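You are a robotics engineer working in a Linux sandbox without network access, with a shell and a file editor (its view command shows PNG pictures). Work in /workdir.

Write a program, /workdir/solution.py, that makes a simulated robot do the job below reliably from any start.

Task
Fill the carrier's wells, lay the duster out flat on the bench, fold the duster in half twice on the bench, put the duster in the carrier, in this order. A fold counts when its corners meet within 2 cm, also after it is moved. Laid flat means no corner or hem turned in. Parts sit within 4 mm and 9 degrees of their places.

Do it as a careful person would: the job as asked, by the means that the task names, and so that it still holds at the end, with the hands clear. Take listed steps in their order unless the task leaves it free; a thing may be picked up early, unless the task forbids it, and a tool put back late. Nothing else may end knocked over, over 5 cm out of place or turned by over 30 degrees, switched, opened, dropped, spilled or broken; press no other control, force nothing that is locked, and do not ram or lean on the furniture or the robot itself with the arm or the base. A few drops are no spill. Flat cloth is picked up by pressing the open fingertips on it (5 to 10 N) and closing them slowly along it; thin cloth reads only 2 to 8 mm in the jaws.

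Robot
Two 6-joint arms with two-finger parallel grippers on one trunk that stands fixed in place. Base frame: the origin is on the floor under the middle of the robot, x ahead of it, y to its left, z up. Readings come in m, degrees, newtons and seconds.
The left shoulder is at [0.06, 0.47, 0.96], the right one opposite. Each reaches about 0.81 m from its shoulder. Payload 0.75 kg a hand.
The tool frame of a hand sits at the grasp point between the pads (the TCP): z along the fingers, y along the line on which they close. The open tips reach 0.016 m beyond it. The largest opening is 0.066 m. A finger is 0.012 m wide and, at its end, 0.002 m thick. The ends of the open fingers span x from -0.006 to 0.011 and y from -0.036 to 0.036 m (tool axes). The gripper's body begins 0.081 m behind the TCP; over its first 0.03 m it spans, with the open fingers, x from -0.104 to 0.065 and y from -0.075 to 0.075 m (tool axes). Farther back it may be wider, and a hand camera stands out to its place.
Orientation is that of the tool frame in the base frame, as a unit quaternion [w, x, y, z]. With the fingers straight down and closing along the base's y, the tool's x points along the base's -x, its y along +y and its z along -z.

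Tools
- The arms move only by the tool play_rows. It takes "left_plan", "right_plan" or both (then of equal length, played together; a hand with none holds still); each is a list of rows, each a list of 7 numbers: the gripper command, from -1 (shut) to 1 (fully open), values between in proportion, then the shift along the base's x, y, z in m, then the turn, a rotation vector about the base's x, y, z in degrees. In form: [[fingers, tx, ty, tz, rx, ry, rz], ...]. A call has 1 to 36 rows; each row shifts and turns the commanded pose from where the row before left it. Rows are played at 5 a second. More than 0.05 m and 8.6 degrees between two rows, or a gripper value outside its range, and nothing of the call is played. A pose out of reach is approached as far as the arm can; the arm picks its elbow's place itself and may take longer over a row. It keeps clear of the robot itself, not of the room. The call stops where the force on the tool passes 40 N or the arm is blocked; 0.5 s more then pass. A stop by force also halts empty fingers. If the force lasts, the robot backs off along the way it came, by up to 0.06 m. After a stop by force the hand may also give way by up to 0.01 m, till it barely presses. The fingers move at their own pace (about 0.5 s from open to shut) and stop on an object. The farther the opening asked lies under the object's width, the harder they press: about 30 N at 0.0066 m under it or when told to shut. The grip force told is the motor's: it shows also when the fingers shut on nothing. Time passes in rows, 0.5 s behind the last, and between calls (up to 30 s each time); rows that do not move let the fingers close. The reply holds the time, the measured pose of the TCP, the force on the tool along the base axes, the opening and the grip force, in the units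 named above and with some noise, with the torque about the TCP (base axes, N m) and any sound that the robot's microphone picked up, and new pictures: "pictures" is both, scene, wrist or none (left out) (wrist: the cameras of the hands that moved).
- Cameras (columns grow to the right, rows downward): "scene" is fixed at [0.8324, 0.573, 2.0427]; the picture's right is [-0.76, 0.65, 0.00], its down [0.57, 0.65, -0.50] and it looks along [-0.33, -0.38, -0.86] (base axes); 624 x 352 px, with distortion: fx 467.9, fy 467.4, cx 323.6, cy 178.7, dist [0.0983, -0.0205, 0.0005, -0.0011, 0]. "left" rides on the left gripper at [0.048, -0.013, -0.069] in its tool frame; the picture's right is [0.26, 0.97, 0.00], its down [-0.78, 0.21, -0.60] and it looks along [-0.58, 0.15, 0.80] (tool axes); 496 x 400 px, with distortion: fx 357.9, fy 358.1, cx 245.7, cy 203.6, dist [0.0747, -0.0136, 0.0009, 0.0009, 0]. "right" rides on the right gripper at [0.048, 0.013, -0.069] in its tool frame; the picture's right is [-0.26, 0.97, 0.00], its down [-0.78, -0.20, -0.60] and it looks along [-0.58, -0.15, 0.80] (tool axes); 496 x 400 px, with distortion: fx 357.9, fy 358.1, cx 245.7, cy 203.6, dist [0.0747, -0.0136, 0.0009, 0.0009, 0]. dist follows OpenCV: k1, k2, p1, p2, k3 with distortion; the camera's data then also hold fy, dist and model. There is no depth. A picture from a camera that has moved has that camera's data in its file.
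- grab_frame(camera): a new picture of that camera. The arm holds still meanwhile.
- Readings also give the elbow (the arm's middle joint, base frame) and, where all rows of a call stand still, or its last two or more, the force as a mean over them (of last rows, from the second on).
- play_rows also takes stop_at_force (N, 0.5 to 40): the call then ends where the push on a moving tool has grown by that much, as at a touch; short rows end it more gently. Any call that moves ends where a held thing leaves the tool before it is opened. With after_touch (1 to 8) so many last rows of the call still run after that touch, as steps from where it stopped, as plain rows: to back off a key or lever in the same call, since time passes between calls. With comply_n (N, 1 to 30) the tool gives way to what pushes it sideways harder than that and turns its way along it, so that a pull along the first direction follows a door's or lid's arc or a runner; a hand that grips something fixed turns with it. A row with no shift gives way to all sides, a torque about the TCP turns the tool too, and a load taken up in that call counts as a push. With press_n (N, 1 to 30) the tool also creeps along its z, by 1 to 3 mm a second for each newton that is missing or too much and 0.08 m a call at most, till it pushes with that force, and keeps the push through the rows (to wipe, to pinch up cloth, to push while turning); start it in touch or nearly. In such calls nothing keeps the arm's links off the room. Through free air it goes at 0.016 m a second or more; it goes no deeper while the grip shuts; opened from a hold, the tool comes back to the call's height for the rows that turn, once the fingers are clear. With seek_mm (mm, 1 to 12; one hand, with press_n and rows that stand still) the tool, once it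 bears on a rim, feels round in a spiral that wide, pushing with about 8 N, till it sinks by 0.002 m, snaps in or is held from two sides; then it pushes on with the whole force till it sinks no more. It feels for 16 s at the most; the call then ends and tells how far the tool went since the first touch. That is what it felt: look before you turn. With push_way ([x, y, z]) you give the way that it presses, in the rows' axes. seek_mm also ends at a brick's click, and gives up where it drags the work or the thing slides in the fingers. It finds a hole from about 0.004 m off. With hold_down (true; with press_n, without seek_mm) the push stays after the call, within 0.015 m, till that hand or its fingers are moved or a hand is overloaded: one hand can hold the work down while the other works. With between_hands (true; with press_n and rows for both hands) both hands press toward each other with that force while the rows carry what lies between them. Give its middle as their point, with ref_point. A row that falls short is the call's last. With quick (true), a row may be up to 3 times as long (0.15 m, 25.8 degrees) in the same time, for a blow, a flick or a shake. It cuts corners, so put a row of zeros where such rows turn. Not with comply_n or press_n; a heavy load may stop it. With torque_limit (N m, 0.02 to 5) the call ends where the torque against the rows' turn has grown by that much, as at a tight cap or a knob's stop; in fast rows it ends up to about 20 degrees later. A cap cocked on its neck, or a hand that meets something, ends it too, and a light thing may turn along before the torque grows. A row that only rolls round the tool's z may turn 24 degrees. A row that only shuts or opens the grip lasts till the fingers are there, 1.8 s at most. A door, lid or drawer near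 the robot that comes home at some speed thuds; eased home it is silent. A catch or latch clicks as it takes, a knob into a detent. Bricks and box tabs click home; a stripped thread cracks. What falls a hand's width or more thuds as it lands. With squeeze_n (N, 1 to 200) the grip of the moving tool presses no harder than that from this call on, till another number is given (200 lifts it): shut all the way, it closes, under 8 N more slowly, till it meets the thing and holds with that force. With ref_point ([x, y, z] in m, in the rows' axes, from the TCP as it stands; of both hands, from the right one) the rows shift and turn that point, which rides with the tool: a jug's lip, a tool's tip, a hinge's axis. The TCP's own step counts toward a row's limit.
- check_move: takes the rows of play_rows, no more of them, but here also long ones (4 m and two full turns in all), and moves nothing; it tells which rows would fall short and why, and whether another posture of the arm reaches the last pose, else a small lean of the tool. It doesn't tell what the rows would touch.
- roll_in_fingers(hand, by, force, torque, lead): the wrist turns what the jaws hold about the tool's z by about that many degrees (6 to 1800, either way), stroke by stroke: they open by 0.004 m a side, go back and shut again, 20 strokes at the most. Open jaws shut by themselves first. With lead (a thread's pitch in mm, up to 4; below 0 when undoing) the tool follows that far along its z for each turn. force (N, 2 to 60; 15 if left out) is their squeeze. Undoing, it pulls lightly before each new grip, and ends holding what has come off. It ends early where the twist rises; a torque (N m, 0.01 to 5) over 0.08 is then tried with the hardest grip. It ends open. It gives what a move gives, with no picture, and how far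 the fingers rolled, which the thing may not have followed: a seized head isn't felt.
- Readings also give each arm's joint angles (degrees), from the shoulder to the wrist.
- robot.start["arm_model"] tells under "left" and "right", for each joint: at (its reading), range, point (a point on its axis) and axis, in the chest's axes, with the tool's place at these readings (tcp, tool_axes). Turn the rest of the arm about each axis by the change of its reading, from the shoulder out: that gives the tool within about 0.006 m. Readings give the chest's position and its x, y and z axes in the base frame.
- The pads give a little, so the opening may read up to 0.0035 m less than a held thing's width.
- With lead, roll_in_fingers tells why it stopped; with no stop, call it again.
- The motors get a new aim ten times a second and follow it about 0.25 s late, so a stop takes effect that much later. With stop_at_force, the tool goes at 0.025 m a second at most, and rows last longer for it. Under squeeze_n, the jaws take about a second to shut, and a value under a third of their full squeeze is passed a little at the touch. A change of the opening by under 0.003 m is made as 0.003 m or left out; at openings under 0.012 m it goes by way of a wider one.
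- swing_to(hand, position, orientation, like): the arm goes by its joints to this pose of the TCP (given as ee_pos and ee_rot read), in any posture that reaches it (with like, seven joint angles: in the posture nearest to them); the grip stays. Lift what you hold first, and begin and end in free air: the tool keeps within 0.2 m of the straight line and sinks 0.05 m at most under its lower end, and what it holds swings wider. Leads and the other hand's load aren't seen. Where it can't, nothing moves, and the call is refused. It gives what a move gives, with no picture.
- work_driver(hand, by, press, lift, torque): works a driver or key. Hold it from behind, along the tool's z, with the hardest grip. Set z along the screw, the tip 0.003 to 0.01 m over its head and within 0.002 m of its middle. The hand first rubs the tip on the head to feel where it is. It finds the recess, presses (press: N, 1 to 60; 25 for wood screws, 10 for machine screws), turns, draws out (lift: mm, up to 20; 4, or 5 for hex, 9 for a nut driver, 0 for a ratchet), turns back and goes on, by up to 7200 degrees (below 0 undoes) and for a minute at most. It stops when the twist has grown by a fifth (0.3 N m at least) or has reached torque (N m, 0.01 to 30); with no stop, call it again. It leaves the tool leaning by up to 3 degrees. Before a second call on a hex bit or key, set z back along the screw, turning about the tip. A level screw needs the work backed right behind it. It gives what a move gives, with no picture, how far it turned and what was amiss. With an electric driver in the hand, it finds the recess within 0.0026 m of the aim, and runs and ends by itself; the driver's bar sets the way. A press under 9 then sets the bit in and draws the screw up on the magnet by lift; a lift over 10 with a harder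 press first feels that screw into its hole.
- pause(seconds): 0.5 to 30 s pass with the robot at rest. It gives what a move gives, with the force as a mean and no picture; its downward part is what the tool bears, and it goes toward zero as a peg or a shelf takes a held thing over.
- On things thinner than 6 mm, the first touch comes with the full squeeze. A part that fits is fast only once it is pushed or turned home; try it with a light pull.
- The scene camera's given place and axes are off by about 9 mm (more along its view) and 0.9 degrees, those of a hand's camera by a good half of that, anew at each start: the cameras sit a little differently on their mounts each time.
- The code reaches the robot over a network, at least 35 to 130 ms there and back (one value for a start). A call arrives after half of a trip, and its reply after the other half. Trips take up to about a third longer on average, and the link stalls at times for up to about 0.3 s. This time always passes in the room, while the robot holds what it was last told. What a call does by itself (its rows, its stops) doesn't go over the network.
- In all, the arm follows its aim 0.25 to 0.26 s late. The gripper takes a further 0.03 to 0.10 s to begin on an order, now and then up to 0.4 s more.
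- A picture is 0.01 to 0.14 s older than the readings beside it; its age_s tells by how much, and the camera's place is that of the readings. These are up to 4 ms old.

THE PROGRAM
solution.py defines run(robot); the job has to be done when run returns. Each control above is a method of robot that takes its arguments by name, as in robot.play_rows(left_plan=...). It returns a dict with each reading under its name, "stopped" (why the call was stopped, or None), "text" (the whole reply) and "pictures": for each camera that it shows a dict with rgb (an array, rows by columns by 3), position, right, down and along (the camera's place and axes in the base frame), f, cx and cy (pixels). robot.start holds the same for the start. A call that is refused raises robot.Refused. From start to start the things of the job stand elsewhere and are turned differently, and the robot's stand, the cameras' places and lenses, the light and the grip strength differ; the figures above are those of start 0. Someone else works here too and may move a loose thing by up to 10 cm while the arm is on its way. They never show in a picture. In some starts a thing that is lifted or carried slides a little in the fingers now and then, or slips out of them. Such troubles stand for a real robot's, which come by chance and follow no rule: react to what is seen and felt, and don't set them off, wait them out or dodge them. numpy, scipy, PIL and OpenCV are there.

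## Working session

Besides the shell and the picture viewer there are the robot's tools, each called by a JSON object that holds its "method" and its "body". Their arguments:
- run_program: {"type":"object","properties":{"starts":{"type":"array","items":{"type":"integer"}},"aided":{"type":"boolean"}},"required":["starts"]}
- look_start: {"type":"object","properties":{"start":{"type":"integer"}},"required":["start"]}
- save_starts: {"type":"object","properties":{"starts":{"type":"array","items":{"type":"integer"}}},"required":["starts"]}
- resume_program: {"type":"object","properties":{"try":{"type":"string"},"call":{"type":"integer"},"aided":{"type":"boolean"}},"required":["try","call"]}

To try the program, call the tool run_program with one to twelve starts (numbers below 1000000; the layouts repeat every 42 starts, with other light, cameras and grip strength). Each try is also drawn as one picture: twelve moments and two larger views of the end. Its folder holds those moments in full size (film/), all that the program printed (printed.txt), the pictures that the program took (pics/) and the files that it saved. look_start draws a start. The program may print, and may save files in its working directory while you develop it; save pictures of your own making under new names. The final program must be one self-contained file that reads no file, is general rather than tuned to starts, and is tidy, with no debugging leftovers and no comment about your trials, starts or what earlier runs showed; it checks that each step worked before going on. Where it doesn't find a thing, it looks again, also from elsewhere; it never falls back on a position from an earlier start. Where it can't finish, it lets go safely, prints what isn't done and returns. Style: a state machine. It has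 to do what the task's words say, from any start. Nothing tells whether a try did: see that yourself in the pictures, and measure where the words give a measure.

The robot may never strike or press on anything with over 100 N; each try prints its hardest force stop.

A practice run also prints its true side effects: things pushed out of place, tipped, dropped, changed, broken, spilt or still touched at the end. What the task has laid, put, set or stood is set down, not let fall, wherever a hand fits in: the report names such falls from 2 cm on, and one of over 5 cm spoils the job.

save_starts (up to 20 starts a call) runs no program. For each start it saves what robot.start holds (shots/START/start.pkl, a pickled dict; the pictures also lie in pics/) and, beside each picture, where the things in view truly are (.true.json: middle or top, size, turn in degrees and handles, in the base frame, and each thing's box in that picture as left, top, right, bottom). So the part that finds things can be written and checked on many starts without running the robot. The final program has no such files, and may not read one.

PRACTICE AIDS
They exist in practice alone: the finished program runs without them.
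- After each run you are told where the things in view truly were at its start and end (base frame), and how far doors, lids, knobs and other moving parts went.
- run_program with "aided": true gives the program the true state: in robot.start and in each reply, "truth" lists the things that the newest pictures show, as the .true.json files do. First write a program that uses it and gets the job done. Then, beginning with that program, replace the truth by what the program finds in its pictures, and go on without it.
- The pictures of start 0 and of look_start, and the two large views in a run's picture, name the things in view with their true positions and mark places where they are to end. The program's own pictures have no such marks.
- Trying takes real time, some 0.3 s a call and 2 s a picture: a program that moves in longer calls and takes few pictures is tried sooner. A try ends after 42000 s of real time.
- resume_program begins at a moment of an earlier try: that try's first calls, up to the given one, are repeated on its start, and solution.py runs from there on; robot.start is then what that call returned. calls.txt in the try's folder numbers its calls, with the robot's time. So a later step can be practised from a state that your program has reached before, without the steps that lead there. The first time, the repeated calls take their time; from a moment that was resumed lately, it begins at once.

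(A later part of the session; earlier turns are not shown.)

{"method": "run_program", "body": {"starts": [138,139,140,141,142,143,144,145,146,147,148,149]}}

```text
start 138: the program ran to its end; ended at 600 s after 349 calls; force stops 0; side effects: none; picture: runs/218_start138/film.png
truly, at the start (base frame, m): screen spray middle [0.544, -0.329, 0.796], turned -93.0 degrees; contact cleaner middle [0.551, -0.199, 0.791], turned -93.0 degrees; dusting brush middle [0.557, -0.074, 0.784], turned -93.0 degrees; heat paste middle [0.541, -0.394, 0.767], turned -93.0 degrees; solder dispenser middle [0.548, -0.264, 0.775], turned -93.0 degrees; fuse pack middle [0.554, -0.134, 0.77], turned -93.0 degrees; duster middle [0.479, 0.223, 0.761], its own corners [[0.453, 0.231, 0.741], [0.395, 0.166, 0.761], [0.602, 0.188, 0.741], [0.522, 0.326, 0.742]], 24% lying open; carrier top [0.354, -0.156, 0.744], turned -94.0 degrees; folded blue t-shirt middle [0.397, -0.629, 0.769], turned -93.0 degrees; folded blue t-shirt middle [0.403, -0.637, 0.749], turned -95.0 degrees
truly, at the end (base frame, m): screen spray middle [0.419, -0.306, 0.796], turned -58.0 degrees; contact cleaner middle [0.413, -0.368, 0.791], turned -108.0 degrees; dusting brush middle [0.35, -0.301, 0.784], turned -73.0 degrees; heat paste middle [0.346, -0.364, 0.767], turned -87.0 degrees; solder dispenser middle [0.279, -0.298, 0.775], turned -75.0 degrees; fuse pack middle [0.276, -0.36, 0.77], turned -93.0 degrees; duster middle [0.35, -0.163, 0.748], its own corners [[0.279, -0.076, 0.746], [0.28, -0.076, 0.749], [0.278, -0.078, 0.749], [0.278, -0.079, 0.745]], 27% lying open; bench top [0.542, -0.154, 0.74], turned -94.0 degrees; carrier top [0.354, -0.157, 0.744], turned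 -93.0 degrees; folded blue t-shirt middle [0.397, -0.629, 0.769], turned -93.0 degrees; folded blue t-shirt middle [0.403, -0.637, 0.749], turned -95.0 degrees; house-call carrier middle [0.35, -0.222, 0.757], turned -93.0 degrees
Done.

start 139: the program ran to its end; ended at 1305 s after 772 calls; force stops 0; side effects: none; picture: runs/218_start139/film.png
truly, at the start (base frame, m): screen spray middle [0.601, -0.429, 0.796], turned -86.0 degrees; contact cleaner middle [0.593, -0.299, 0.791], turned -86.0 degrees; dusting brush middle [0.585, -0.174, 0.784], turned -86.0 degrees; heat paste middle [0.605, -0.493, 0.767], turned -86.0 degrees; solder dispenser middle [0.597, -0.364, 0.775], turned -86.0 degrees; fuse pack middle [0.589, -0.234, 0.77], turned -86.0 degrees; duster middle [0.482, 0.097, 0.761], its own corners [[0.456, 0.103, 0.741], [0.404, 0.032, 0.761], [0.609, 0.075, 0.741], [0.515, 0.204, 0.742]], 24% lying open; carrier top [0.395, -0.292, 0.744], turned -88.0 degrees; folded blue t-shirt middle [0.485, -0.759, 0.769], turned -87.0 degrees; folded blue t-shirt middle [0.491, -0.766, 0.749], turned -90.0 degrees
truly, at the end (base frame, m): screen spray middle [0.474, -0.44, 0.796], turned -133.0 degrees; contact cleaner middle [0.477, -0.502, 0.791], turned -105.0 degrees; dusting brush middle [0.406, -0.44, 0.784], turned -144.0 degrees; heat paste middle [0.408, -0.503, 0.767], turned 174.0 degrees; solder dispenser middle [0.335, -0.443, 0.775], turned -89.0 degrees; fuse pack middle [0.337, -0.507, 0.77], turned -89.0 degrees; duster middle [0.418, 0.162, 0.744], its own corners [[0.27, -0.021, 0.746], [0.304, 0.281, 0.768], [0.552, 0.25, 0.743], [0.59, 0.041, 0.751]], 81% lying open; bench top [0.582, -0.271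, 0.74], turned -88.0 degrees; carrier top [0.399, -0.296, 0.744], turned -89.0 degrees; blue lead middle [0.42, 0.508, 0.743]; white lead middle [0.419, 0.562, 0.743]; house-call carrier middle [0.4, -0.361, 0.757], turned -89.0 degrees; blue plug middle [0.551, 0.513, 0.746], turned -88.0 degrees; white plug middle [0.553, 0.568, 0.746], turned -88.0 degrees; folded blue t-shirt middle [0.485, -0.759, 0.769], turned -87.0 degrees; folded blue t-shirt middle [0.491, -0.766, 0.749], turned -90.0 degrees
fold_first: the duster's lower half does not lie straight
Not done: the duster is not laid flat and folded twice; the duster is not in the carrier.

start 140: the program ran to its end; ended at 741 s after 447 calls; force stops 0; side effects: none; picture: runs/218_start140/film.png
truly, at the start (base frame, m): screen spray middle [0.599, -0.329, 0.796], turned -85.0 degrees; contact cleaner middle [0.588, -0.2, 0.791], turned -85.0 degrees; dusting brush middle [0.578, -0.075, 0.784], turned -85.0 degrees; heat paste middle [0.604, -0.394, 0.767], turned -85.0 degrees; solder dispenser middle [0.594, -0.264, 0.775], turned -85.0 degrees; fuse pack middle [0.583, -0.135, 0.77], turned -85.0 degrees; duster middle [0.451, 0.187, 0.761], its own corners [[0.425, 0.191, 0.741], [0.378, 0.116, 0.761], [0.579, 0.175, 0.741], [0.475, 0.296, 0.742]], 24% lying open; bench top [0.58, -0.172, 0.74], turned -84.0 degrees; carrier top [0.395, -0.208, 0.744], turned -84.0 degrees; house-call carrier middle [0.403, -0.272, 0.757], turned -84.0 degrees; long steel tray middle [0.591, -0.234, 0.746], turned -85.0 degrees
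truly, at the end (base frame, m): screen spray middle [0.48, -0.343, 0.796], turned -140.0 degrees; contact cleaner middle [0.486, -0.405, 0.791], turned -101.0 degrees; dusting brush middle [0.412, -0.35, 0.784], turned -77.0 degrees; heat paste middle [0.418, -0.413, 0.767], turned -79.0 degrees; solder dispenser middle [0.341, -0.358, 0.775], turned -78.0 degrees; fuse pack middle [0.348, -0.421, 0.77], turned -85.0 degrees; duster middle [0.393, -0.209, 0.748], its own corners [[0.305, -0.139, 0.745], [0.308, -0.137, 0.755], [0.308, -0.132, 0.748], [0.308, -0.142, 0.748]], 27% lying open; bench top [0.58, -0.172, 0.74], turned -84.0 degrees; carrier top [0.392, -0.207, 0.744], turned -84.0 degrees; blue lead middle [0.357, 0.592, 0.743]; blue plug middle [0.227, 0.579, 0.746], turned -84.0 degrees; white lead middle [0.351, 0.646, 0.743]; white plug middle [0.217, 0.633, 0.746], turned -84.0 degrees; blue plug middle [0.487, 0.608, 0.746], turned -84.0 degrees; yellow lead middle [0.345, 0.701, 0.743]; folded blue t-shirt middle [0.522, -0.666, 0.769], turned -82.0 degrees
Done.

start 141: the program ran to its end; ended at 1055 s after 618 calls; force stops 0; side effects: none; picture: runs/218_start141/film.png
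truly, at the start (base frame, m): screen spray middle [0.532, -0.354, 0.796], turned -93.0 degrees; contact cleaner middle [0.539, -0.224, 0.791], turned -93.0 degrees; dusting brush middle [0.545, -0.099, 0.784], turned -93.0 degrees; heat paste middle [0.528, -0.419, 0.767], turned -93.0 degrees; solder dispenser middle [0.535, -0.289, 0.775], turned -93.0 degrees; fuse pack middle [0.542, -0.159, 0.77], turned -93.0 degrees; duster middle [0.481, 0.186, 0.761], its own corners [[0.456, 0.195, 0.741], [0.396, 0.131, 0.761], [0.604, 0.148, 0.741], [0.527, 0.288, 0.742]], 24% lying open; bench top [0.535, -0.192, 0.74], turned -95.0 degrees; carrier top [0.347, -0.189, 0.744], turned -95.0 degrees; house-call carrier middle [0.341, -0.254, 0.757], turned -95.0 degrees; long steel tray middle [0.537, -0.259, 0.746], turned -93.0 degrees
truly, at the end (base frame, m): screen spray middle [0.406, -0.34, 0.796], turned -48.0 degrees; contact cleaner middle [0.4, -0.403, 0.791], turned -111.0 degrees; dusting brush middle [0.339, -0.335, 0.784], turned -107.0 degrees; heat paste middle [0.332, -0.396, 0.767], turned -86.0 degrees; solder dispenser middle [0.269, -0.327, 0.775], turned -78.0 degrees; fuse pack middle [0.261, -0.391, 0.77], turned -95.0 degrees; duster middle [0.341, -0.193, 0.748], its own corners [[0.271, -0.105, 0.747], [0.273, -0.106, 0.746], [0.27, -0.109, 0.745], [0.269, -0.109, 0.759]], 26% lying open; bench top [0.535, -0.192, 0.74], turned -95.0 degrees; carrier top [0.347, -0.189, 0.744], turned -95.0 degrees; folded blue t-shirt middle [0.378, -0.664, 0.769], turned -94.0 degrees; folded blue t-shirt middle [0.383, -0.672, 0.749], turned -97.0 degrees; house-call carrier middle [0.341, -0.254, 0.757], turned -95.0 degrees; long steel tray middle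 [0.535, -0.282, 0.746], turned -93.0 degrees
open_duster: a place on the duster is out of reach
Done.

start 142: the program ran to its end; ended at 1155 s after 690 calls; force stops 0; side effects: none; picture: runs/218_start142/film.png
truly, at the start (base frame, m): screen spray middle [0.546, -0.342, 0.796], turned -95.0 degrees; contact cleaner middle [0.557, -0.213, 0.791], turned -95.0 degrees; dusting brush middle [0.569, -0.088, 0.784], turned -95.0 degrees; heat paste middle [0.54, -0.407, 0.767], turned -95.0 degrees; solder dispenser middle [0.552, -0.277, 0.775], turned -95.0 degrees; fuse pack middle [0.563, -0.148, 0.77], turned -95.0 degrees; duster middle [0.495, 0.191, 0.761], its own corners [[0.469, 0.2, 0.741], [0.41, 0.135, 0.761], [0.618, 0.155, 0.741], [0.539, 0.294, 0.742]], 24% lying open; folded blue t-shirt middle [0.405, -0.66, 0.769], turned -93.0 degrees; folded blue t-shirt middle [0.41, -0.668, 0.749], turned -96.0 degrees
truly, at the end (base frame, m): screen spray middle [0.428, -0.339, 0.796], turned -56.0 degrees; contact cleaner middle [0.423, -0.402, 0.791], turned -111.0 degrees; dusting brush middle [0.36, -0.333, 0.784], turned -94.0 degrees; heat paste middle [0.355, -0.395, 0.767], turned -96.0 degrees; solder dispenser middle [0.29, -0.327, 0.775], turned -80.0 degrees; fuse pack middle [0.285, -0.389, 0.77], turned -95.0 degrees; duster middle [0.363, -0.189, 0.749], its own corners [[0.288, -0.11, 0.745], [0.286, -0.106, 0.754], [0.285, -0.105, 0.748], [0.291, -0.11, 0.747]], 26% lying open; bench top [0.554, -0.186, 0.74], turned -94.0 degrees; carrier top [0.37, -0.189, 0.744], turned -95.0 degrees; folded blue t-shirt middle [0.405, -0.66, 0.769], turned -93.0 degrees; folded blue t-shirt middle [0.41, -0.668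, 0.749], turned -96.0 degrees; house-call carrier middle [0.364, -0.254, 0.757], turned -95.0 degrees; long steel tray middle [0.551, -0.279, 0.746], turned -96.0 degrees
open_duster: the duster's corner is no longer where it was seen
Done.

start 143: the program ran to its end; ended at 1036 s after 602 calls; force stops 0; side effects: none; picture: runs/218_start143/film.png
truly, at the start (base frame, m): screen spray middle [0.643, -0.43, 0.796], turned -82.0 degrees; contact cleaner middle [0.624, -0.302, 0.791], turned -82.0 degrees; dusting brush middle [0.606, -0.178, 0.784], turned -82.0 degrees; heat paste middle [0.653, -0.494, 0.767], turned -82.0 degrees; solder dispenser middle [0.633, -0.366, 0.775], turned -82.0 degrees; fuse pack middle [0.614, -0.237, 0.77], turned -82.0 degrees; duster middle [0.491, 0.123, 0.761], its own corners [[0.465, 0.127, 0.741], [0.417, 0.054, 0.761], [0.618, 0.107, 0.741], [0.518, 0.231, 0.742]], 24% lying open; bench top [0.61, -0.24, 0.74], turned -85.0 degrees; carrier top [0.425, -0.27, 0.744], turned -85.0 degrees; house-call carrier middle [0.43, -0.335, 0.757], turned -85.0 degrees; long steel tray middle [0.629, -0.336, 0.746], turned -82.0 degrees
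truly, at the end (base frame, m): screen spray middle [0.509, -0.407, 0.796], turned -117.0 degrees; contact cleaner middle [0.514, -0.47, 0.791], turned -98.0 degrees; dusting brush middle [0.442, -0.414, 0.784], turned -137.0 degrees; heat paste middle [0.447, -0.475, 0.767], turned -177.0 degrees; solder dispenser middle [0.371, -0.42, 0.775], turned -76.0 degrees; fuse pack middle [0.376, -0.482, 0.77], turned -86.0 degrees; duster middle [0.423, -0.273, 0.748], its own corners [[0.338, -0.202, 0.745], [0.337, -0.204, 0.758], [0.333, -0.202, 0.748], [0.34, -0.202, 0.747]], 26% lying open; bench top [0.61, -0.24, 0.74], turned -85.0 degrees; carrier top [0.425, -0.27, 0.744], turned -85.0 degrees; blue plug middle [0.277, 0.52, 0.746], turned -85.0 degrees; blue lead middle [0.408, 0.53, 0.743]; white plug middle [0.269, 0.575, 0.746], turned -85.0 degrees; white lead middle [0.403, 0.584, 0.743]; yellow plug middle [0.273, 0.63, 0.746], turned -85.0 degrees; yellow lead middle [0.399, 0.64, 0.743]; house-call carrier middle [0.43, -0.334, 0.757], turned -85.0 degrees
Done.

start 144: the program ran to its end; ended at 216 s after 134 calls; force stops 0; side effects: none; picture: runs/218_start144/film.png
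truly, at the start (base frame, m): screen spray middle [0.591, -0.338, 0.796], turned -86.0 degrees; contact cleaner middle [0.581, -0.208, 0.791], turned -86.0 degrees; dusting brush middle [0.572, -0.084, 0.784], turned -86.0 degrees; heat paste middle [0.596, -0.403, 0.767], turned -86.0 degrees; solder dispenser middle [0.586, -0.273, 0.775], turned -86.0 degrees; fuse pack middle [0.576, -0.143, 0.77], turned -86.0 degrees; duster middle [0.475, 0.188, 0.761], its own corners [[0.449, 0.195, 0.741], [0.396, 0.125, 0.761], [0.601, 0.163, 0.741], [0.51, 0.294, 0.742]], 24% lying open; bench top [0.567, -0.182, 0.74], turned -89.0 degrees; carrier top [0.38, -0.199, 0.744], turned -89.0 degrees; house-call carrier middle [0.38, -0.264, 0.757], turned -89.0 degrees; long steel tray middle [0.584, -0.243, 0.746], turned -86.0 degrees
truly, at the end (base frame, m): screen spray middle [0.591, -0.338, 0.796], turned -86.0 degrees; contact cleaner middle [0.581, -0.208, 0.791], turned -86.0 degrees; dusting brush middle [0.572, -0.084, 0.784], turned -86.0 degrees; heat paste middle [0.54, -0.403, 0.77], turned -92.0 degrees; solder dispenser middle [0.586, -0.273, 0.775], turned -86.0 degrees; fuse pack middle [0.576, -0.143, 0.77], turned -86.0 degrees; duster middle [0.475, 0.188, 0.761], its own corners [[0.449, 0.195, 0.741], [0.396, 0.125, 0.761], [0.601, 0.163, 0.741], [0.51, 0.294, 0.742]], 24% lying open; bench top [0.567, -0.182, 0.74], turned -89.0 degrees; carrier top [0.38, -0.199, 0.744], turned -89.0 degrees; blue plug middle [0.292, 0.601, 0.746], turned -89.0 degrees; blue lead middle [0.423, 0.6, 0.743]; white plug middle [0.288, 0.655, 0.746], turned -89.0 degrees; folded blue t-shirt middle [0.458, -0.667, 0.769], turned -88.0 degrees; white lead middle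 [0.422, 0.655, 0.743]; folded blue t-shirt middle [0.465, -0.675, 0.749], turned -91.0 degrees; yellow plug middle [0.296, 0.711, 0.746], turned -89.0 degrees
place_part: the heat paste slipped out of the fingers
take_part: the heat paste is no longer where it was seen
take_part: the heat paste is no longer where it was seen
take_part: the heat paste is no longer where it was seen
take_part: the heat paste is no longer where it was seen
take_part: the heat paste is no longer where it was seen
take_part: the heat paste is no longer where it was seen
take_part: the heat paste is no longer where it was seen
take_part: the heat paste is no longer where it was seen
Not done: the heat paste is not in its well; the contact cleaner is not in its well; the screen spray is not in its well; the dusting brush is not in its well; the solder dispenser is not in its well; the fuse pack is not in its well; the duster is not laid flat and folded twice; the duster is not in the carrier.

start 145: the program ran to its end; ended at 1198 s after 727 calls; force stops 0; side effects: none; picture: runs/218_start145/film.png
truly, at the start (base frame, m): screen spray middle [0.563, -0.401, 0.796], turned -94.0 degrees; contact cleaner middle [0.572, -0.271, 0.791], turned -94.0 degrees; dusting brush middle [0.581, -0.146, 0.784], turned -94.0 degrees; heat paste middle [0.559, -0.466, 0.767], turned -94.0 degrees; solder dispenser middle [0.568, -0.336, 0.775], turned -94.0 degrees; fuse pack middle [0.576, -0.206, 0.77], turned -94.0 degrees; duster middle [0.521, 0.157, 0.761], its own corners [[0.496, 0.167, 0.741], [0.436, 0.103, 0.761], [0.644, 0.119, 0.741], [0.568, 0.259, 0.742]], 24% lying open; bench top [0.574, -0.22, 0.74], turned -96.0 degrees; carrier top [0.386,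 -0.217, 0.744], turned -96.0 degrees; house-call carrier middle [0.38, -0.282, 0.757], turned -96.0 degrees; long steel tray middle [0.57, -0.306, 0.746], turned -94.0 degrees
truly, at the end (base frame, m): screen spray middle [0.444, -0.367, 0.796], turned -49.0 degrees; contact cleaner middle [0.438, -0.431, 0.791], turned -108.0 degrees; dusting brush middle [0.376, -0.361, 0.784], turned -110.0 degrees; heat paste middle [0.37, -0.423, 0.767], turned -97.0 degrees; solder dispenser middle [0.306, -0.354, 0.775], turned -89.0 degrees; fuse pack middle [0.3, -0.418, 0.77], turned -96.0 degrees; duster middle [0.382, -0.221, 0.748], its own corners [[0.313, -0.137, 0.751], [0.317, -0.132, 0.745], [0.311, -0.135, 0.755], [0.31, -0.131, 0.753]], 27% lying open; bench top [0.574, -0.22, 0.74], turned -96.0 degrees; carrier top [0.386, -0.217, 0.744], turned -96.0 degrees; blue plug middle [0.382, 0.587, 0.746], turned -96.0 degrees; folded blue t-shirt middle [0.415, -0.692, 0.769], turned -94.0 degrees; white plug middle [0.384, 0.642, 0.746], turned -96.0 degrees; yellow plug middle [0.398, 0.696, 0.746], turned -96.0 degrees; house-call carrier middle [0.38, -0.281, 0.757], turned -96.0 degrees; blue lead middle [0.512, 0.573, 0.743]; white lead middle [0.518, 0.627, 0.743]
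open_duster: the duster slipped out of the fingers
Done.

start 146: the program ran to its end; ended at 1323 s after 804 calls; force stops 0; side effects: none; picture: runs/218_start146/film.png
truly, at the start (base frame, m): screen spray middle [0.602, -0.273, 0.796], turned -84.0 degrees; contact cleaner middle [0.589, -0.144, 0.791], turned -84.0 degrees; dusting brush middle [0.576, -0.019, 0.784], turned -84.0 degrees; heat paste middle [0.608, -0.338, 0.767], turned -84.0 degrees; solder dispenser middle [0.595, -0.208, 0.775], turned -84.0 degrees; fuse pack middle [0.582, -0.079, 0.77], turned -84.0 degrees; duster middle [0.459, 0.246, 0.761], its own corners [[0.432, 0.25, 0.741], [0.386, 0.176, 0.761], [0.587, 0.233, 0.741], [0.484, 0.355, 0.742]], 24% lying open; folded blue t-shirt middle [0.523, -0.607, 0.769], turned -83.0 degrees; folded blue t-shirt middle [0.53, -0.614, 0.749], turned -85.0 degrees
truly, at the end (base frame, m): screen spray middle [0.489, -0.285, 0.796], turned -48.0 degrees; contact cleaner middle [0.494, -0.347, 0.791], turned -91.0 degrees; dusting brush middle [0.419, -0.291, 0.784], turned -68.0 degrees; heat paste middle [0.426, -0.355, 0.767], turned -68.0 degrees; solder dispenser middle [0.35, -0.3, 0.775], turned -78.0 degrees; fuse pack middle [0.356, -0.363, 0.77], turned -84.0 degrees; duster middle [0.439, 0.21, 0.741], its own corners [[0.274, 0.037, 0.746], [0.587, 0.067, 0.741], [0.597, 0.381, 0.741], [0.268, 0.369, 0.744]], 99% lying open; bench top [0.585, -0.114, 0.74], turned -84.0 degrees; carrier top [0.401, -0.148, 0.744], turned -84.0 degrees; folded blue t-shirt middle [0.523, -0.607, 0.769], turned -83.0 degrees; folded blue t-shirt middle [0.53, -0.614, 0.749], turned -85.0 degrees; house-call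 carrier middle [0.408, -0.213, 0.757], turned -84.0 degrees
open_duster: a place on the duster is out of reach
open_duster: a place on the duster is out of reach
open_duster: a place on the duster is out of reach
fold_first: the duster's lower half does not lie straight
fold_first: the duster's lower half does not lie straight
Not done: the duster is not folded twice; the duster is not in the carrier.

start 147: the program ran to its end; ended at 678 s after 414 calls; force stops 0; side effects: none; picture: runs/218_start147/film.png
truly, at the start (base frame, m): screen spray middle [0.56, -0.301, 0.796], turned -95.0 degrees; contact cleaner middle [0.571, -0.172, 0.791], turned -95.0 degrees; dusting brush middle [0.582, -0.047, 0.784], turned -95.0 degrees; heat paste middle [0.554, -0.366, 0.767], turned -95.0 degrees; solder dispenser middle [0.565, -0.237, 0.775], turned -95.0 degrees; fuse pack middle [0.576, -0.107, 0.77], turned -95.0 degrees; duster middle [0.501, 0.265, 0.761], its own corners [[0.476, 0.273, 0.741], [0.418, 0.207, 0.761], [0.625, 0.231, 0.741], [0.544, 0.368, 0.742]], 24% lying open; bench top [0.568, -0.111, 0.74], turned -93.0 degrees; carrier top [0.38, -0.115, 0.744], turned -93.0 degrees; house-call carrier middle [0.376, -0.18, 0.757], turned -93.0 degrees; long steel tray middle [0.568, -0.207, 0.746], turned -95.0 degrees
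truly, at the end (base frame, m): screen spray middle [0.436, -0.275, 0.796], turned -59.0 degrees; contact cleaner middle [0.433, -0.338, 0.791], turned -109.0 degrees; dusting brush middle [0.369, -0.271, 0.784], turned -138.0 degrees; heat paste middle [0.364, -0.334, 0.767], turned -99.0 degrees; solder dispenser middle [0.298, -0.267, 0.775], turned -79.0 degrees; fuse pack middle [0.31, -0.331, 0.777], turned -93.0 degrees; duster middle [0.37, -0.12, 0.748], its own corners [[0.302, -0.038, 0.746], [0.295, -0.03, 0.747], [0.292, -0.033, 0.75], [0.298, -0.04, 0.745]], 27% lying open; bench top [0.568, -0.111, 0.74], turned -93.0 degrees; carrier top [0.373, -0.126, 0.744], turned -93.0 degrees; folded blue t-shirt middle [0.426, -0.588, 0.769], turned -92.0 degrees; folded blue t-shirt middle [0.432, -0.595, 0.749], turned -95.0 degrees; house-call carrier middle [0.369, -0.191, 0.757], turned -93.0 degrees
Done.

start 148: the program ran to its end; ended at 575 s after 356 calls; force stops 0; side effects: none; picture: runs/218_start148/film.png
truly, at the start (base frame, m): screen spray middle [0.604, -0.417, 0.796], turned -87.0 degrees; contact cleaner middle [0.598, -0.287, 0.791], turned -87.0 degrees; dusting brush middle [0.592, -0.163, 0.784], turned -87.0 degrees; heat paste middle [0.607, -0.482, 0.767], turned -87.0 degrees; solder dispenser middle [0.601, -0.352, 0.775], turned -87.0 degrees; fuse pack middle [0.595, -0.222, 0.77], turned -87.0 degrees; duster middle [0.496, 0.122, 0.761], its own corners [[0.47, 0.128, 0.741], [0.417, 0.058, 0.761], [0.622, 0.099, 0.741], [0.53, 0.229, 0.742]], 24% lying open; bench top [0.591, -0.247, 0.74], turned -89.0 degrees; carrier top [0.404, -0.266, 0.744], turned -89.0 degrees; house-call carrier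 middle [0.405, -0.331, 0.757], turned -89.0 degrees; long steel tray middle [0.6, -0.322, 0.746], turned -87.0 degrees
truly, at the end (base frame, m): screen spray middle [0.48, -0.408, 0.796], turned -37.0 degrees; contact cleaner middle [0.48, -0.471, 0.791], turned -106.0 degrees; dusting brush middle [0.411, -0.409, 0.784], turned -147.0 degrees; heat paste middle [0.411, -0.474, 0.767], turned -77.0 degrees; solder dispenser middle [0.341, -0.411, 0.775], turned -86.0 degrees; fuse pack middle [0.342, -0.474, 0.77], turned -90.0 degrees; duster middle [0.401, -0.27, 0.748], its own corners [[0.321, -0.196, 0.747], [0.321, -0.197, 0.758], [0.313, -0.202, 0.755], [0.32, -0.194, 0.745]], 26% lying open; bench top [0.591, -0.247, 0.74], turned -89.0 degrees; carrier top [0.404, -0.266, 0.744], turned -89.0 degrees; blue plug middle [0.308, 0.533, 0.746], turned -89.0 degrees; white plug middle [0.304, 0.588, 0.746], turned -89.0 degrees; blue lead middle [0.439, 0.534, 0.743]; white lead middle [0.438, 0.589, 0.743]; house-call carrier middle [0.406, -0.331, 0.757], turned -89.0 degrees; yellow lead middle [0.437, 0.644, 0.743]; folded blue t-shirt middle [0.488, -0.733, 0.769], turned -88.0 degrees
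Done.

start 149: the program ran to its end; ended at 1326 s after 774 calls; force stops 0; side effects: none; picture: runs/218_start149/film.png
truly, at the start (base frame, m): screen spray middle [0.57, -0.324, 0.796], turned -95.0 degrees; contact cleaner middle [0.581, -0.194, 0.791], turned -95.0 degrees; dusting brush middle [0.591, -0.07, 0.784], turned -95.0 degrees; heat paste middle [0.565, -0.388, 0.767], turned -95.0 degrees; solder dispenser middle [0.576, -0.259, 0.775], turned -95.0 degrees; fuse pack middle [0.586, -0.129, 0.77], turned -95.0 degrees; duster middle [0.512, 0.229, 0.761], its own corners [[0.487, 0.238, 0.741], [0.429, 0.172, 0.761], [0.636, 0.196, 0.741], [0.555, 0.333, 0.742]], 24% lying open; bench top [0.579, -0.146, 0.74], turned -93.0 degrees; carrier top [0.391, -0.15, 0.744], turned -93.0 degrees; folded blue t-shirt middle [0.438, -0.623, 0.769], turned -92.0 degrees; folded blue t-shirt middle [0.443, -0.631, 0.749], turned -95.0 degrees
truly, at the end (base frame, m): screen spray middle [0.455, -0.298, 0.796], turned -48.0 degrees; contact cleaner middle [0.45, -0.361, 0.791], turned -112.0 degrees; dusting brush middle [0.386, -0.294, 0.784], turned -71.0 degrees; heat paste middle [0.383, -0.357, 0.767], turned -87.0 degrees; solder dispenser middle [0.316, -0.291, 0.775], turned -77.0 degrees; fuse pack middle [0.312, -0.354, 0.77], turned -93.0 degrees; duster middle [0.439, 0.169, 0.741], its own corners [[0.619, 0.32, 0.745], [0.293, 0.349, 0.742], [0.257, 0.023, 0.741], [0.59, -0.007, 0.741]], 99% lying open; bench top [0.579, -0.146, 0.74], turned -93.0 degrees; carrier top [0.391, -0.15, 0.744], turned -93.0 degrees; folded blue t-shirt middle [0.438, -0.623, 0.769], turned -92.0 degrees; folded blue t-shirt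 middle [0.443, -0.631, 0.749], turned -95.0 degrees; house-call carrier middle [0.387, -0.215, 0.757], turned -93.0 degrees
open_duster: a place on the duster is out of reach
open_duster: the fingers got no hold of the duster
open_duster: the duster's corner is no longer where it was seen
Not done: the duster is not laid flat and folded twice; the duster is not in the carrier.
```

```bash
cd /workdir/dev; cat b_sight.py
```

```text
from a_core import *


# ---------------------------------------------------------------- seeing the parts

COLOURS = {     # hue and its spread (degrees), range of the saturation, range of the brightness
    "white": (43, 6, (0.0, 0.12), (85, 280)),
    "steel": (32, 8, (0.05, 0.35), (58, 190)),
    "black": (28, 6, (0.0, 0.16), (15, 70)),
    "red": (4.5, 3, (0.38, 2.0), (30, 170)),
    "green": (114, 8, (0.2, 1.0), (30, 150)),
    "blue": (216, 2, (0.4, 1.3), (52, 190)),
    "navy": (222, 2, (0.22, 1.2), (28, 90)),
    "orange": (21.5, 2, (0.48, 1.4), (42, 220)),
    "brown": (23, 2, (0.29, 0.66), (26, 88)),
}


def colour_traits(view):
    """Each pixel's tint, as a complex number (angle: hue, size: saturation), and its brightness."""
    rgb = blur(view.rgb, 0.8) + 12
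    brightness = rgb.mean(2)
    return rgb @ np.complex64(np.exp(2j * np.pi * np.arange(3) / 3)) / brightness, brightness


def colour_maps(view):
    """For each colour, how well each pixel matches it (0 to 1)."""
    tint, brightness = colour_traits(view)
    maps = {}
    for name, (hue, spread, saturations, brightnesses) in COLOURS.items():
        own = tint * np.complex64(np.exp(-1j * np.radians(hue)))
        nearest = np.clip(own.real, *saturations)
        misfit = ((own.imag / (0.035 + np.float32(np.radians(spread)) * nearest)) ** 2
                  + ((own.real - nearest) / (0.03 + 0.08 * nearest)) ** 2
                  + ((brightness / np.clip(brightness, *brightnesses) - 1) / 0.2) ** 2)
        maps[name] = 1 / (1 + misfit ** 2 / 4)
    return maps


def turned(*profile):
    """Corner points of a round piece, from (height, radius) pairs in mm."""
    angles = np.arange(32) * np.pi / 16
    return np.vstack([np.c_[r * np.cos(angles), r * np.sin(angles), np.full(32, z)] for z, r in profile]) / 1000


class Part:
    """A thing for one of the wells. Its frame sits in the middle of its foot, z along its height."""

    def __init__(self, name, colour, hold, pieces):
        self.name, self.colour, self.hold, self.pieces = name, colour, hold, pieces
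        self.points = np.vstack(list(pieces.values()))
        self.height, self.radius = self.points[:, 2].max(), length(self.points[:, :2]).max()
        self.round = not WELLS[name][1][1]
        self.frame, self.fallen = None, False       # as it was last seen
        self.handled = False

    @property
    def middle(self):
        return apply(self.frame, UP * self.height / 2)

    def sunk(self):
        """What shows of it over the deck when it stands in its well."""
        return Part(self.name, self.colour, self.hold, {
            colour: np.maximum(points, [-1, -1, DECK - FLOOR]) for colour, points in self.pieces.items()})

    def poses(self, fallen):
        """The ways in which it may stand or, after a fall, lie or lean, as rotations."""
        upright = [np.eye(3)] if self.round else [spin(yaw) for yaw in range(-90, 90, 15)]
        if not fallen:
            return upright
        return upright + [spin(yaw) @ turn(axis * np.radians(tilt)) for axis in np.eye(3)[self.round:2]
                          for tilt, step in ((30, 40), (60, 24), (90, 15)) for yaw in range(0, 360, step)]

    def drawn(self, view, frame):
        """For each colour: points of its outline (part frame), their pixels, outward normals, and pixels inside."""
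        eye, nearer, result = apply(inverse(frame), view.eye), [], {}

        def free(pixels, margin):
            beyond = [((pixels[:, None] - corners) * normals).sum(2).max(1) for corners, normals in nearer]
            return np.min(beyond + [np.full(len(pixels), np.inf)], 0) > margin
        for colour, points in sorted(self.pieces.items(), key=lambda piece: max(
                piece[1][:, 2].min() - eye[2], eye[2] - piece[1][:, 2].max())):
            pixels = view.pixels(apply(frame, points))
            hull = cv2.convexHull(np.float32(pixels), returnPoints=False).ravel()
            ring = np.r_[hull, hull[0]]
            sides = np.diff(pixels[ring], axis=0)
            normals, along = unit(sides)[:, ::-1] * [1, -1], np.r_[0, np.cumsum(length(sides))]
            stops = (np.arange(60) + 0.5) / 60 * along[-1]
            rim = np.stack([np.interp(stops, along, column) for column in points[ring].T], -1)
            seen, middle = view.pixels(apply(frame, rim)), pixels[hull].mean(0)
            inner = np.vstack([middle + (seen[k % 2::2] - middle) * share for k, share in enumerate((0.92, 0.82, 0.65, 0.35))])
            keep = free(seen, 2.0)
            result[colour] = rim[keep], seen[keep], normals[np.searchsorted(along, stops) - 1][keep], inner[free(inner, 0.7)]
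            nearer.append((pixels[hull], normals))
        return result

    def likeness(self, view, maps, frame, shifts=np.zeros((1, 2)), apart=0.8):
        """How well the picture shows the part in this pose (up to 1), for some shifts in pixels.

        apart: how much it counts against the pose that the colours go on outside the outline."""
        reach = 0.003 * view.focal[0] / length(view.eye - apply(frame, UP * self.height / 2))
        total, weights = 0.0, 0.0
        for colour, (_, rim, normals, inner) in self.drawn(view, frame).items():
            if len(inner) < 5 or len(rim) < 5:
                continue
            means = []
            for pixels, unknown in ((inner, 0.3), (rim + reach * normals, 0.1)):
                pixels = pixels[None] + shifts[:, None]
                means.append(np.where(view.sees(pixels), sample(maps[colour], pixels), unknown).mean(1))
            main = colour == self.colour
            total = total + (1 + main) * np.log(np.maximum(means[0] - apart * (1.0 if main else 0.15) * means[1], 0.02))
            weights += 1 + main
        return np.exp(total / weights) if weights > 1 else np.zeros(len(shifts))

    def fit(self, view, maps, frame, freedom, spans=(0.005, 0.003, 0.0015)):
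        """Pull the outline onto the picture's edges. freedom maps unit errors to a step of nudged()."""
        tones = np.sqrt(blur(view.rgb, 0.7) + 8)
        pivot = pose(position=UP * self.hold)
        scale = view.focal[0] / length(view.eye - apply(frame, UP * self.height / 2))

        def moved(unknowns):
            return nudged(frame @ pivot, freedom @ unknowns) @ inverse(pivot)
        unknowns, share = np.zeros(freedom.shape[1]), 0.0
        for span in np.maximum(np.array(spans) * scale, 2.0):
            marks, normals, found, count = [], [], [], 0
            offsets = np.arange(-span - 1.5, span + 1.6, 0.5)
            for colour, (points, pixels, outward, _) in self.drawn(view, moved(unknowns)).items():
                lines = pixels[:, None] + offsets[None, :, None] * outward[:, None]
                values = np.stack([sample(tones[..., k], lines) for k in range(3)], -1)
                inside = sample(maps[colour], lines)
                scores = length(values[:, 6:] - values[:, :-6]) * (0.15 + inside[:, :-6]) * (1.5 - inside[:, 6:])
                index, height = peaks(scores)
                good = view.sees(lines).all(1) & (height > 0.35)
                marks.append(points[good])
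                normals.append(outward[good])
                found.append((pixels + (index * 0.5 - span)[:, None] * outward)[good])
                count += view.sees(lines).all(1).sum()
            marks, normals, found = np.vstack(marks), np.vstack(normals), np.vstack(found)
            if len(marks) < 12:
                return frame, 0.0

            def errors(trial):
                return ((view.pixels(apply(moved(trial), marks)) - found) * normals).sum(1)
            unknowns = least_squares(lambda trial: np.r_[soften(errors(trial), span / 3) / 1.5, trial], unknowns, method="lm").x
            share = (abs(errors(unknowns)) < max(1.3, 0.0008 * scale)).sum() / count
        return moved(unknowns), share

    def freedom(self, fallen):
        """How far a fit may turn and shift it."""
        if fallen:
            return np.diag([0.15, 0.15, 0.3, 0.02, 0.02, 0.015])
        return np.diag([0.004, 0.004, 0.0 if self.round else 0.3, 0.02, 0.02, 0.002])

    def search(self, view, maps, fallen=False):
        """Its likeliest pose in a view and the likeness: standing on the bench or the tray, or in any pose."""
        patches, _ = ndimage.label(ndimage.binary_opening(ndimage.binary_closing(
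            (maps[self.colour] > 0.5) & view.clear, iterations=2), iterations=2))
        sizes = np.bincount(patches.ravel(), minlength=2)[1:]
        heart, seeds, trials = self.pieces[self.colour].mean(0), [], []
        for patch in [k + 1 for k in np.argsort(-sizes)[:4] if sizes[k] > 40]:
            pixel = np.argwhere(patches == patch).mean(0)[::-1]
            for rotation in self.poses(fallen):
                level = BENCH + (0.012 if fallen else FLOOR) - ((self.points - heart) @ rotation[2]).min()
                middle = view.on_level(pixel, level)[0]
                if 0.1 < length(middle - view.eye) < 0.6:
                    shown = self.drawn(view, holding(rotation, middle, heart))[self.colour][3]
                    if len(shown):
                        seeds.append((rotation, view.on_level(2 * pixel - shown.mean(0), level)[0]))
        if self.frame is not None and fallen == self.fallen:
            seeds.append((self.frame[:3, :3], apply(self.frame, heart)))
        for rotation, middle in seeds:
            shifts = (np.argwhere(np.ones((7, 7))) - 3) * 0.0035 * view.focal[0] / length(middle - view.eye)
            scores = self.likeness(view, maps, holding(rotation, middle, heart), shifts)
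            middle = view.on_level(view.pixels(middle) + shifts[scores.argmax()], middle[2])[0]
            trials.append((scores.max(), holding(rotation, middle, heart)))
        best = None, 0.0
        for score, frame in sorted(trials, key=lambda trial: -trial[0])[:14 if fallen else 6]:
            if score > max(0.3, best[1] - 0.1):
                for _ in range(1 + fallen):
                    frame, share = self.fit(view, maps, frame, self.freedom(fallen))
                points = apply(frame, self.points)
                score = self.likeness(view, maps, frame)[0] * share * view.sees(view.pixels(points)).mean()
                if score > best[1] and -0.01 < points[:, 2].min() - BENCH < 0.045:
                    best = frame, score
        return best

    def find(self, view, maps, beat, thorough=True):
        """Take over its pose from this view if it shows there better than `beat`. Returns the best likeness."""
        frame, score = self.search(view, maps)
        fallen = False
        unmoved = frame is not None and self.frame is not None and length(gap(frame, self.frame)[3:]) < 0.01
        if thorough and not (unmoved and score > 0.6):
            other, other_score = self.search(view, maps, fallen=True)
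            if other_score > score + 0.08:
                frame, score, fallen = self.right_way_up(view, other), other_score, True
        if score > beat:
            sight = view.eye - apply(frame, UP * self.height / 2)
            sunken = max(0.0, BENCH + FLOOR - apply(frame, self.points)[:, 2].min()) * fallen
            self.frame, self.fallen = shifted(frame, sight / sight[2] * sunken), fallen
        return max(score, beat)

    def right_way_up(self, view, frame):
        """A lying box has the same outline either way round; its bold lettering is nearer its top."""
        if self.round or frame[2, 2] > 0.7:
            return frame
        face = self.points[:, 0].max() * np.sign(apply(inverse(frame), view.eye)[0])
        upper, lower = (np.mean([sample(view.rgb[..., 0], view.pixels(apply(frame, [
            (face, y, z + dz) for y in np.linspace(-0.015, 0.015, 30)]))).std() for dz in (-0.003, 0, 0.003)])
            for z in (0.034, 0.018))
        return frame if upper >= lower else frame @ pose(np.diag([1.0, -1, -1]), UP * self.height)


def make_parts():
    box = np.array([[x, y, z] for x in (-0.0107, 0.0107) for y in (-0.021, 0.021) for z in (0, 0.052)])
    return [
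        Part("heat paste", "navy", 0.047, {
            "navy": turned((0, 23), (1.2, 24), (33, 24)), "white": turned((33, 24), (45, 24), (46, 23))}),
        Part("contact cleaner", "red", 0.078, {
            "red": turned((0, 19.7), (1, 20.5), (71, 20.5)), "white": turned((71, 20.5), (93.7, 20.5), (95, 19.2))}),
        Part("screen spray", "blue", 0.068, {
            "white": turned((0, 16), (1.5, 17.5), (73.5, 17.5), (75, 16)),
            "blue": turned((75, 10.8), (104, 10.8), (105, 9.7))}),
        Part("dusting brush", "brown", 0.052, {
            "brown": turned((0, 13), (1, 14), (43, 14)), "steel": turned((43, 13), (54, 13)),
            "black": turned((54, 12), (72, 14.5), (80, 11.4))}),
        Part("solder dispenser", "green", 0.054, {
            "green": turned((0, 10.7), (1, 11.5), (51, 11.5)), "white": turned((51, 11.5), (60.8, 11.5), (62, 10.3))}),
        Part("fuse pack", "orange", 0.049, {"orange": box}),
    ]
```

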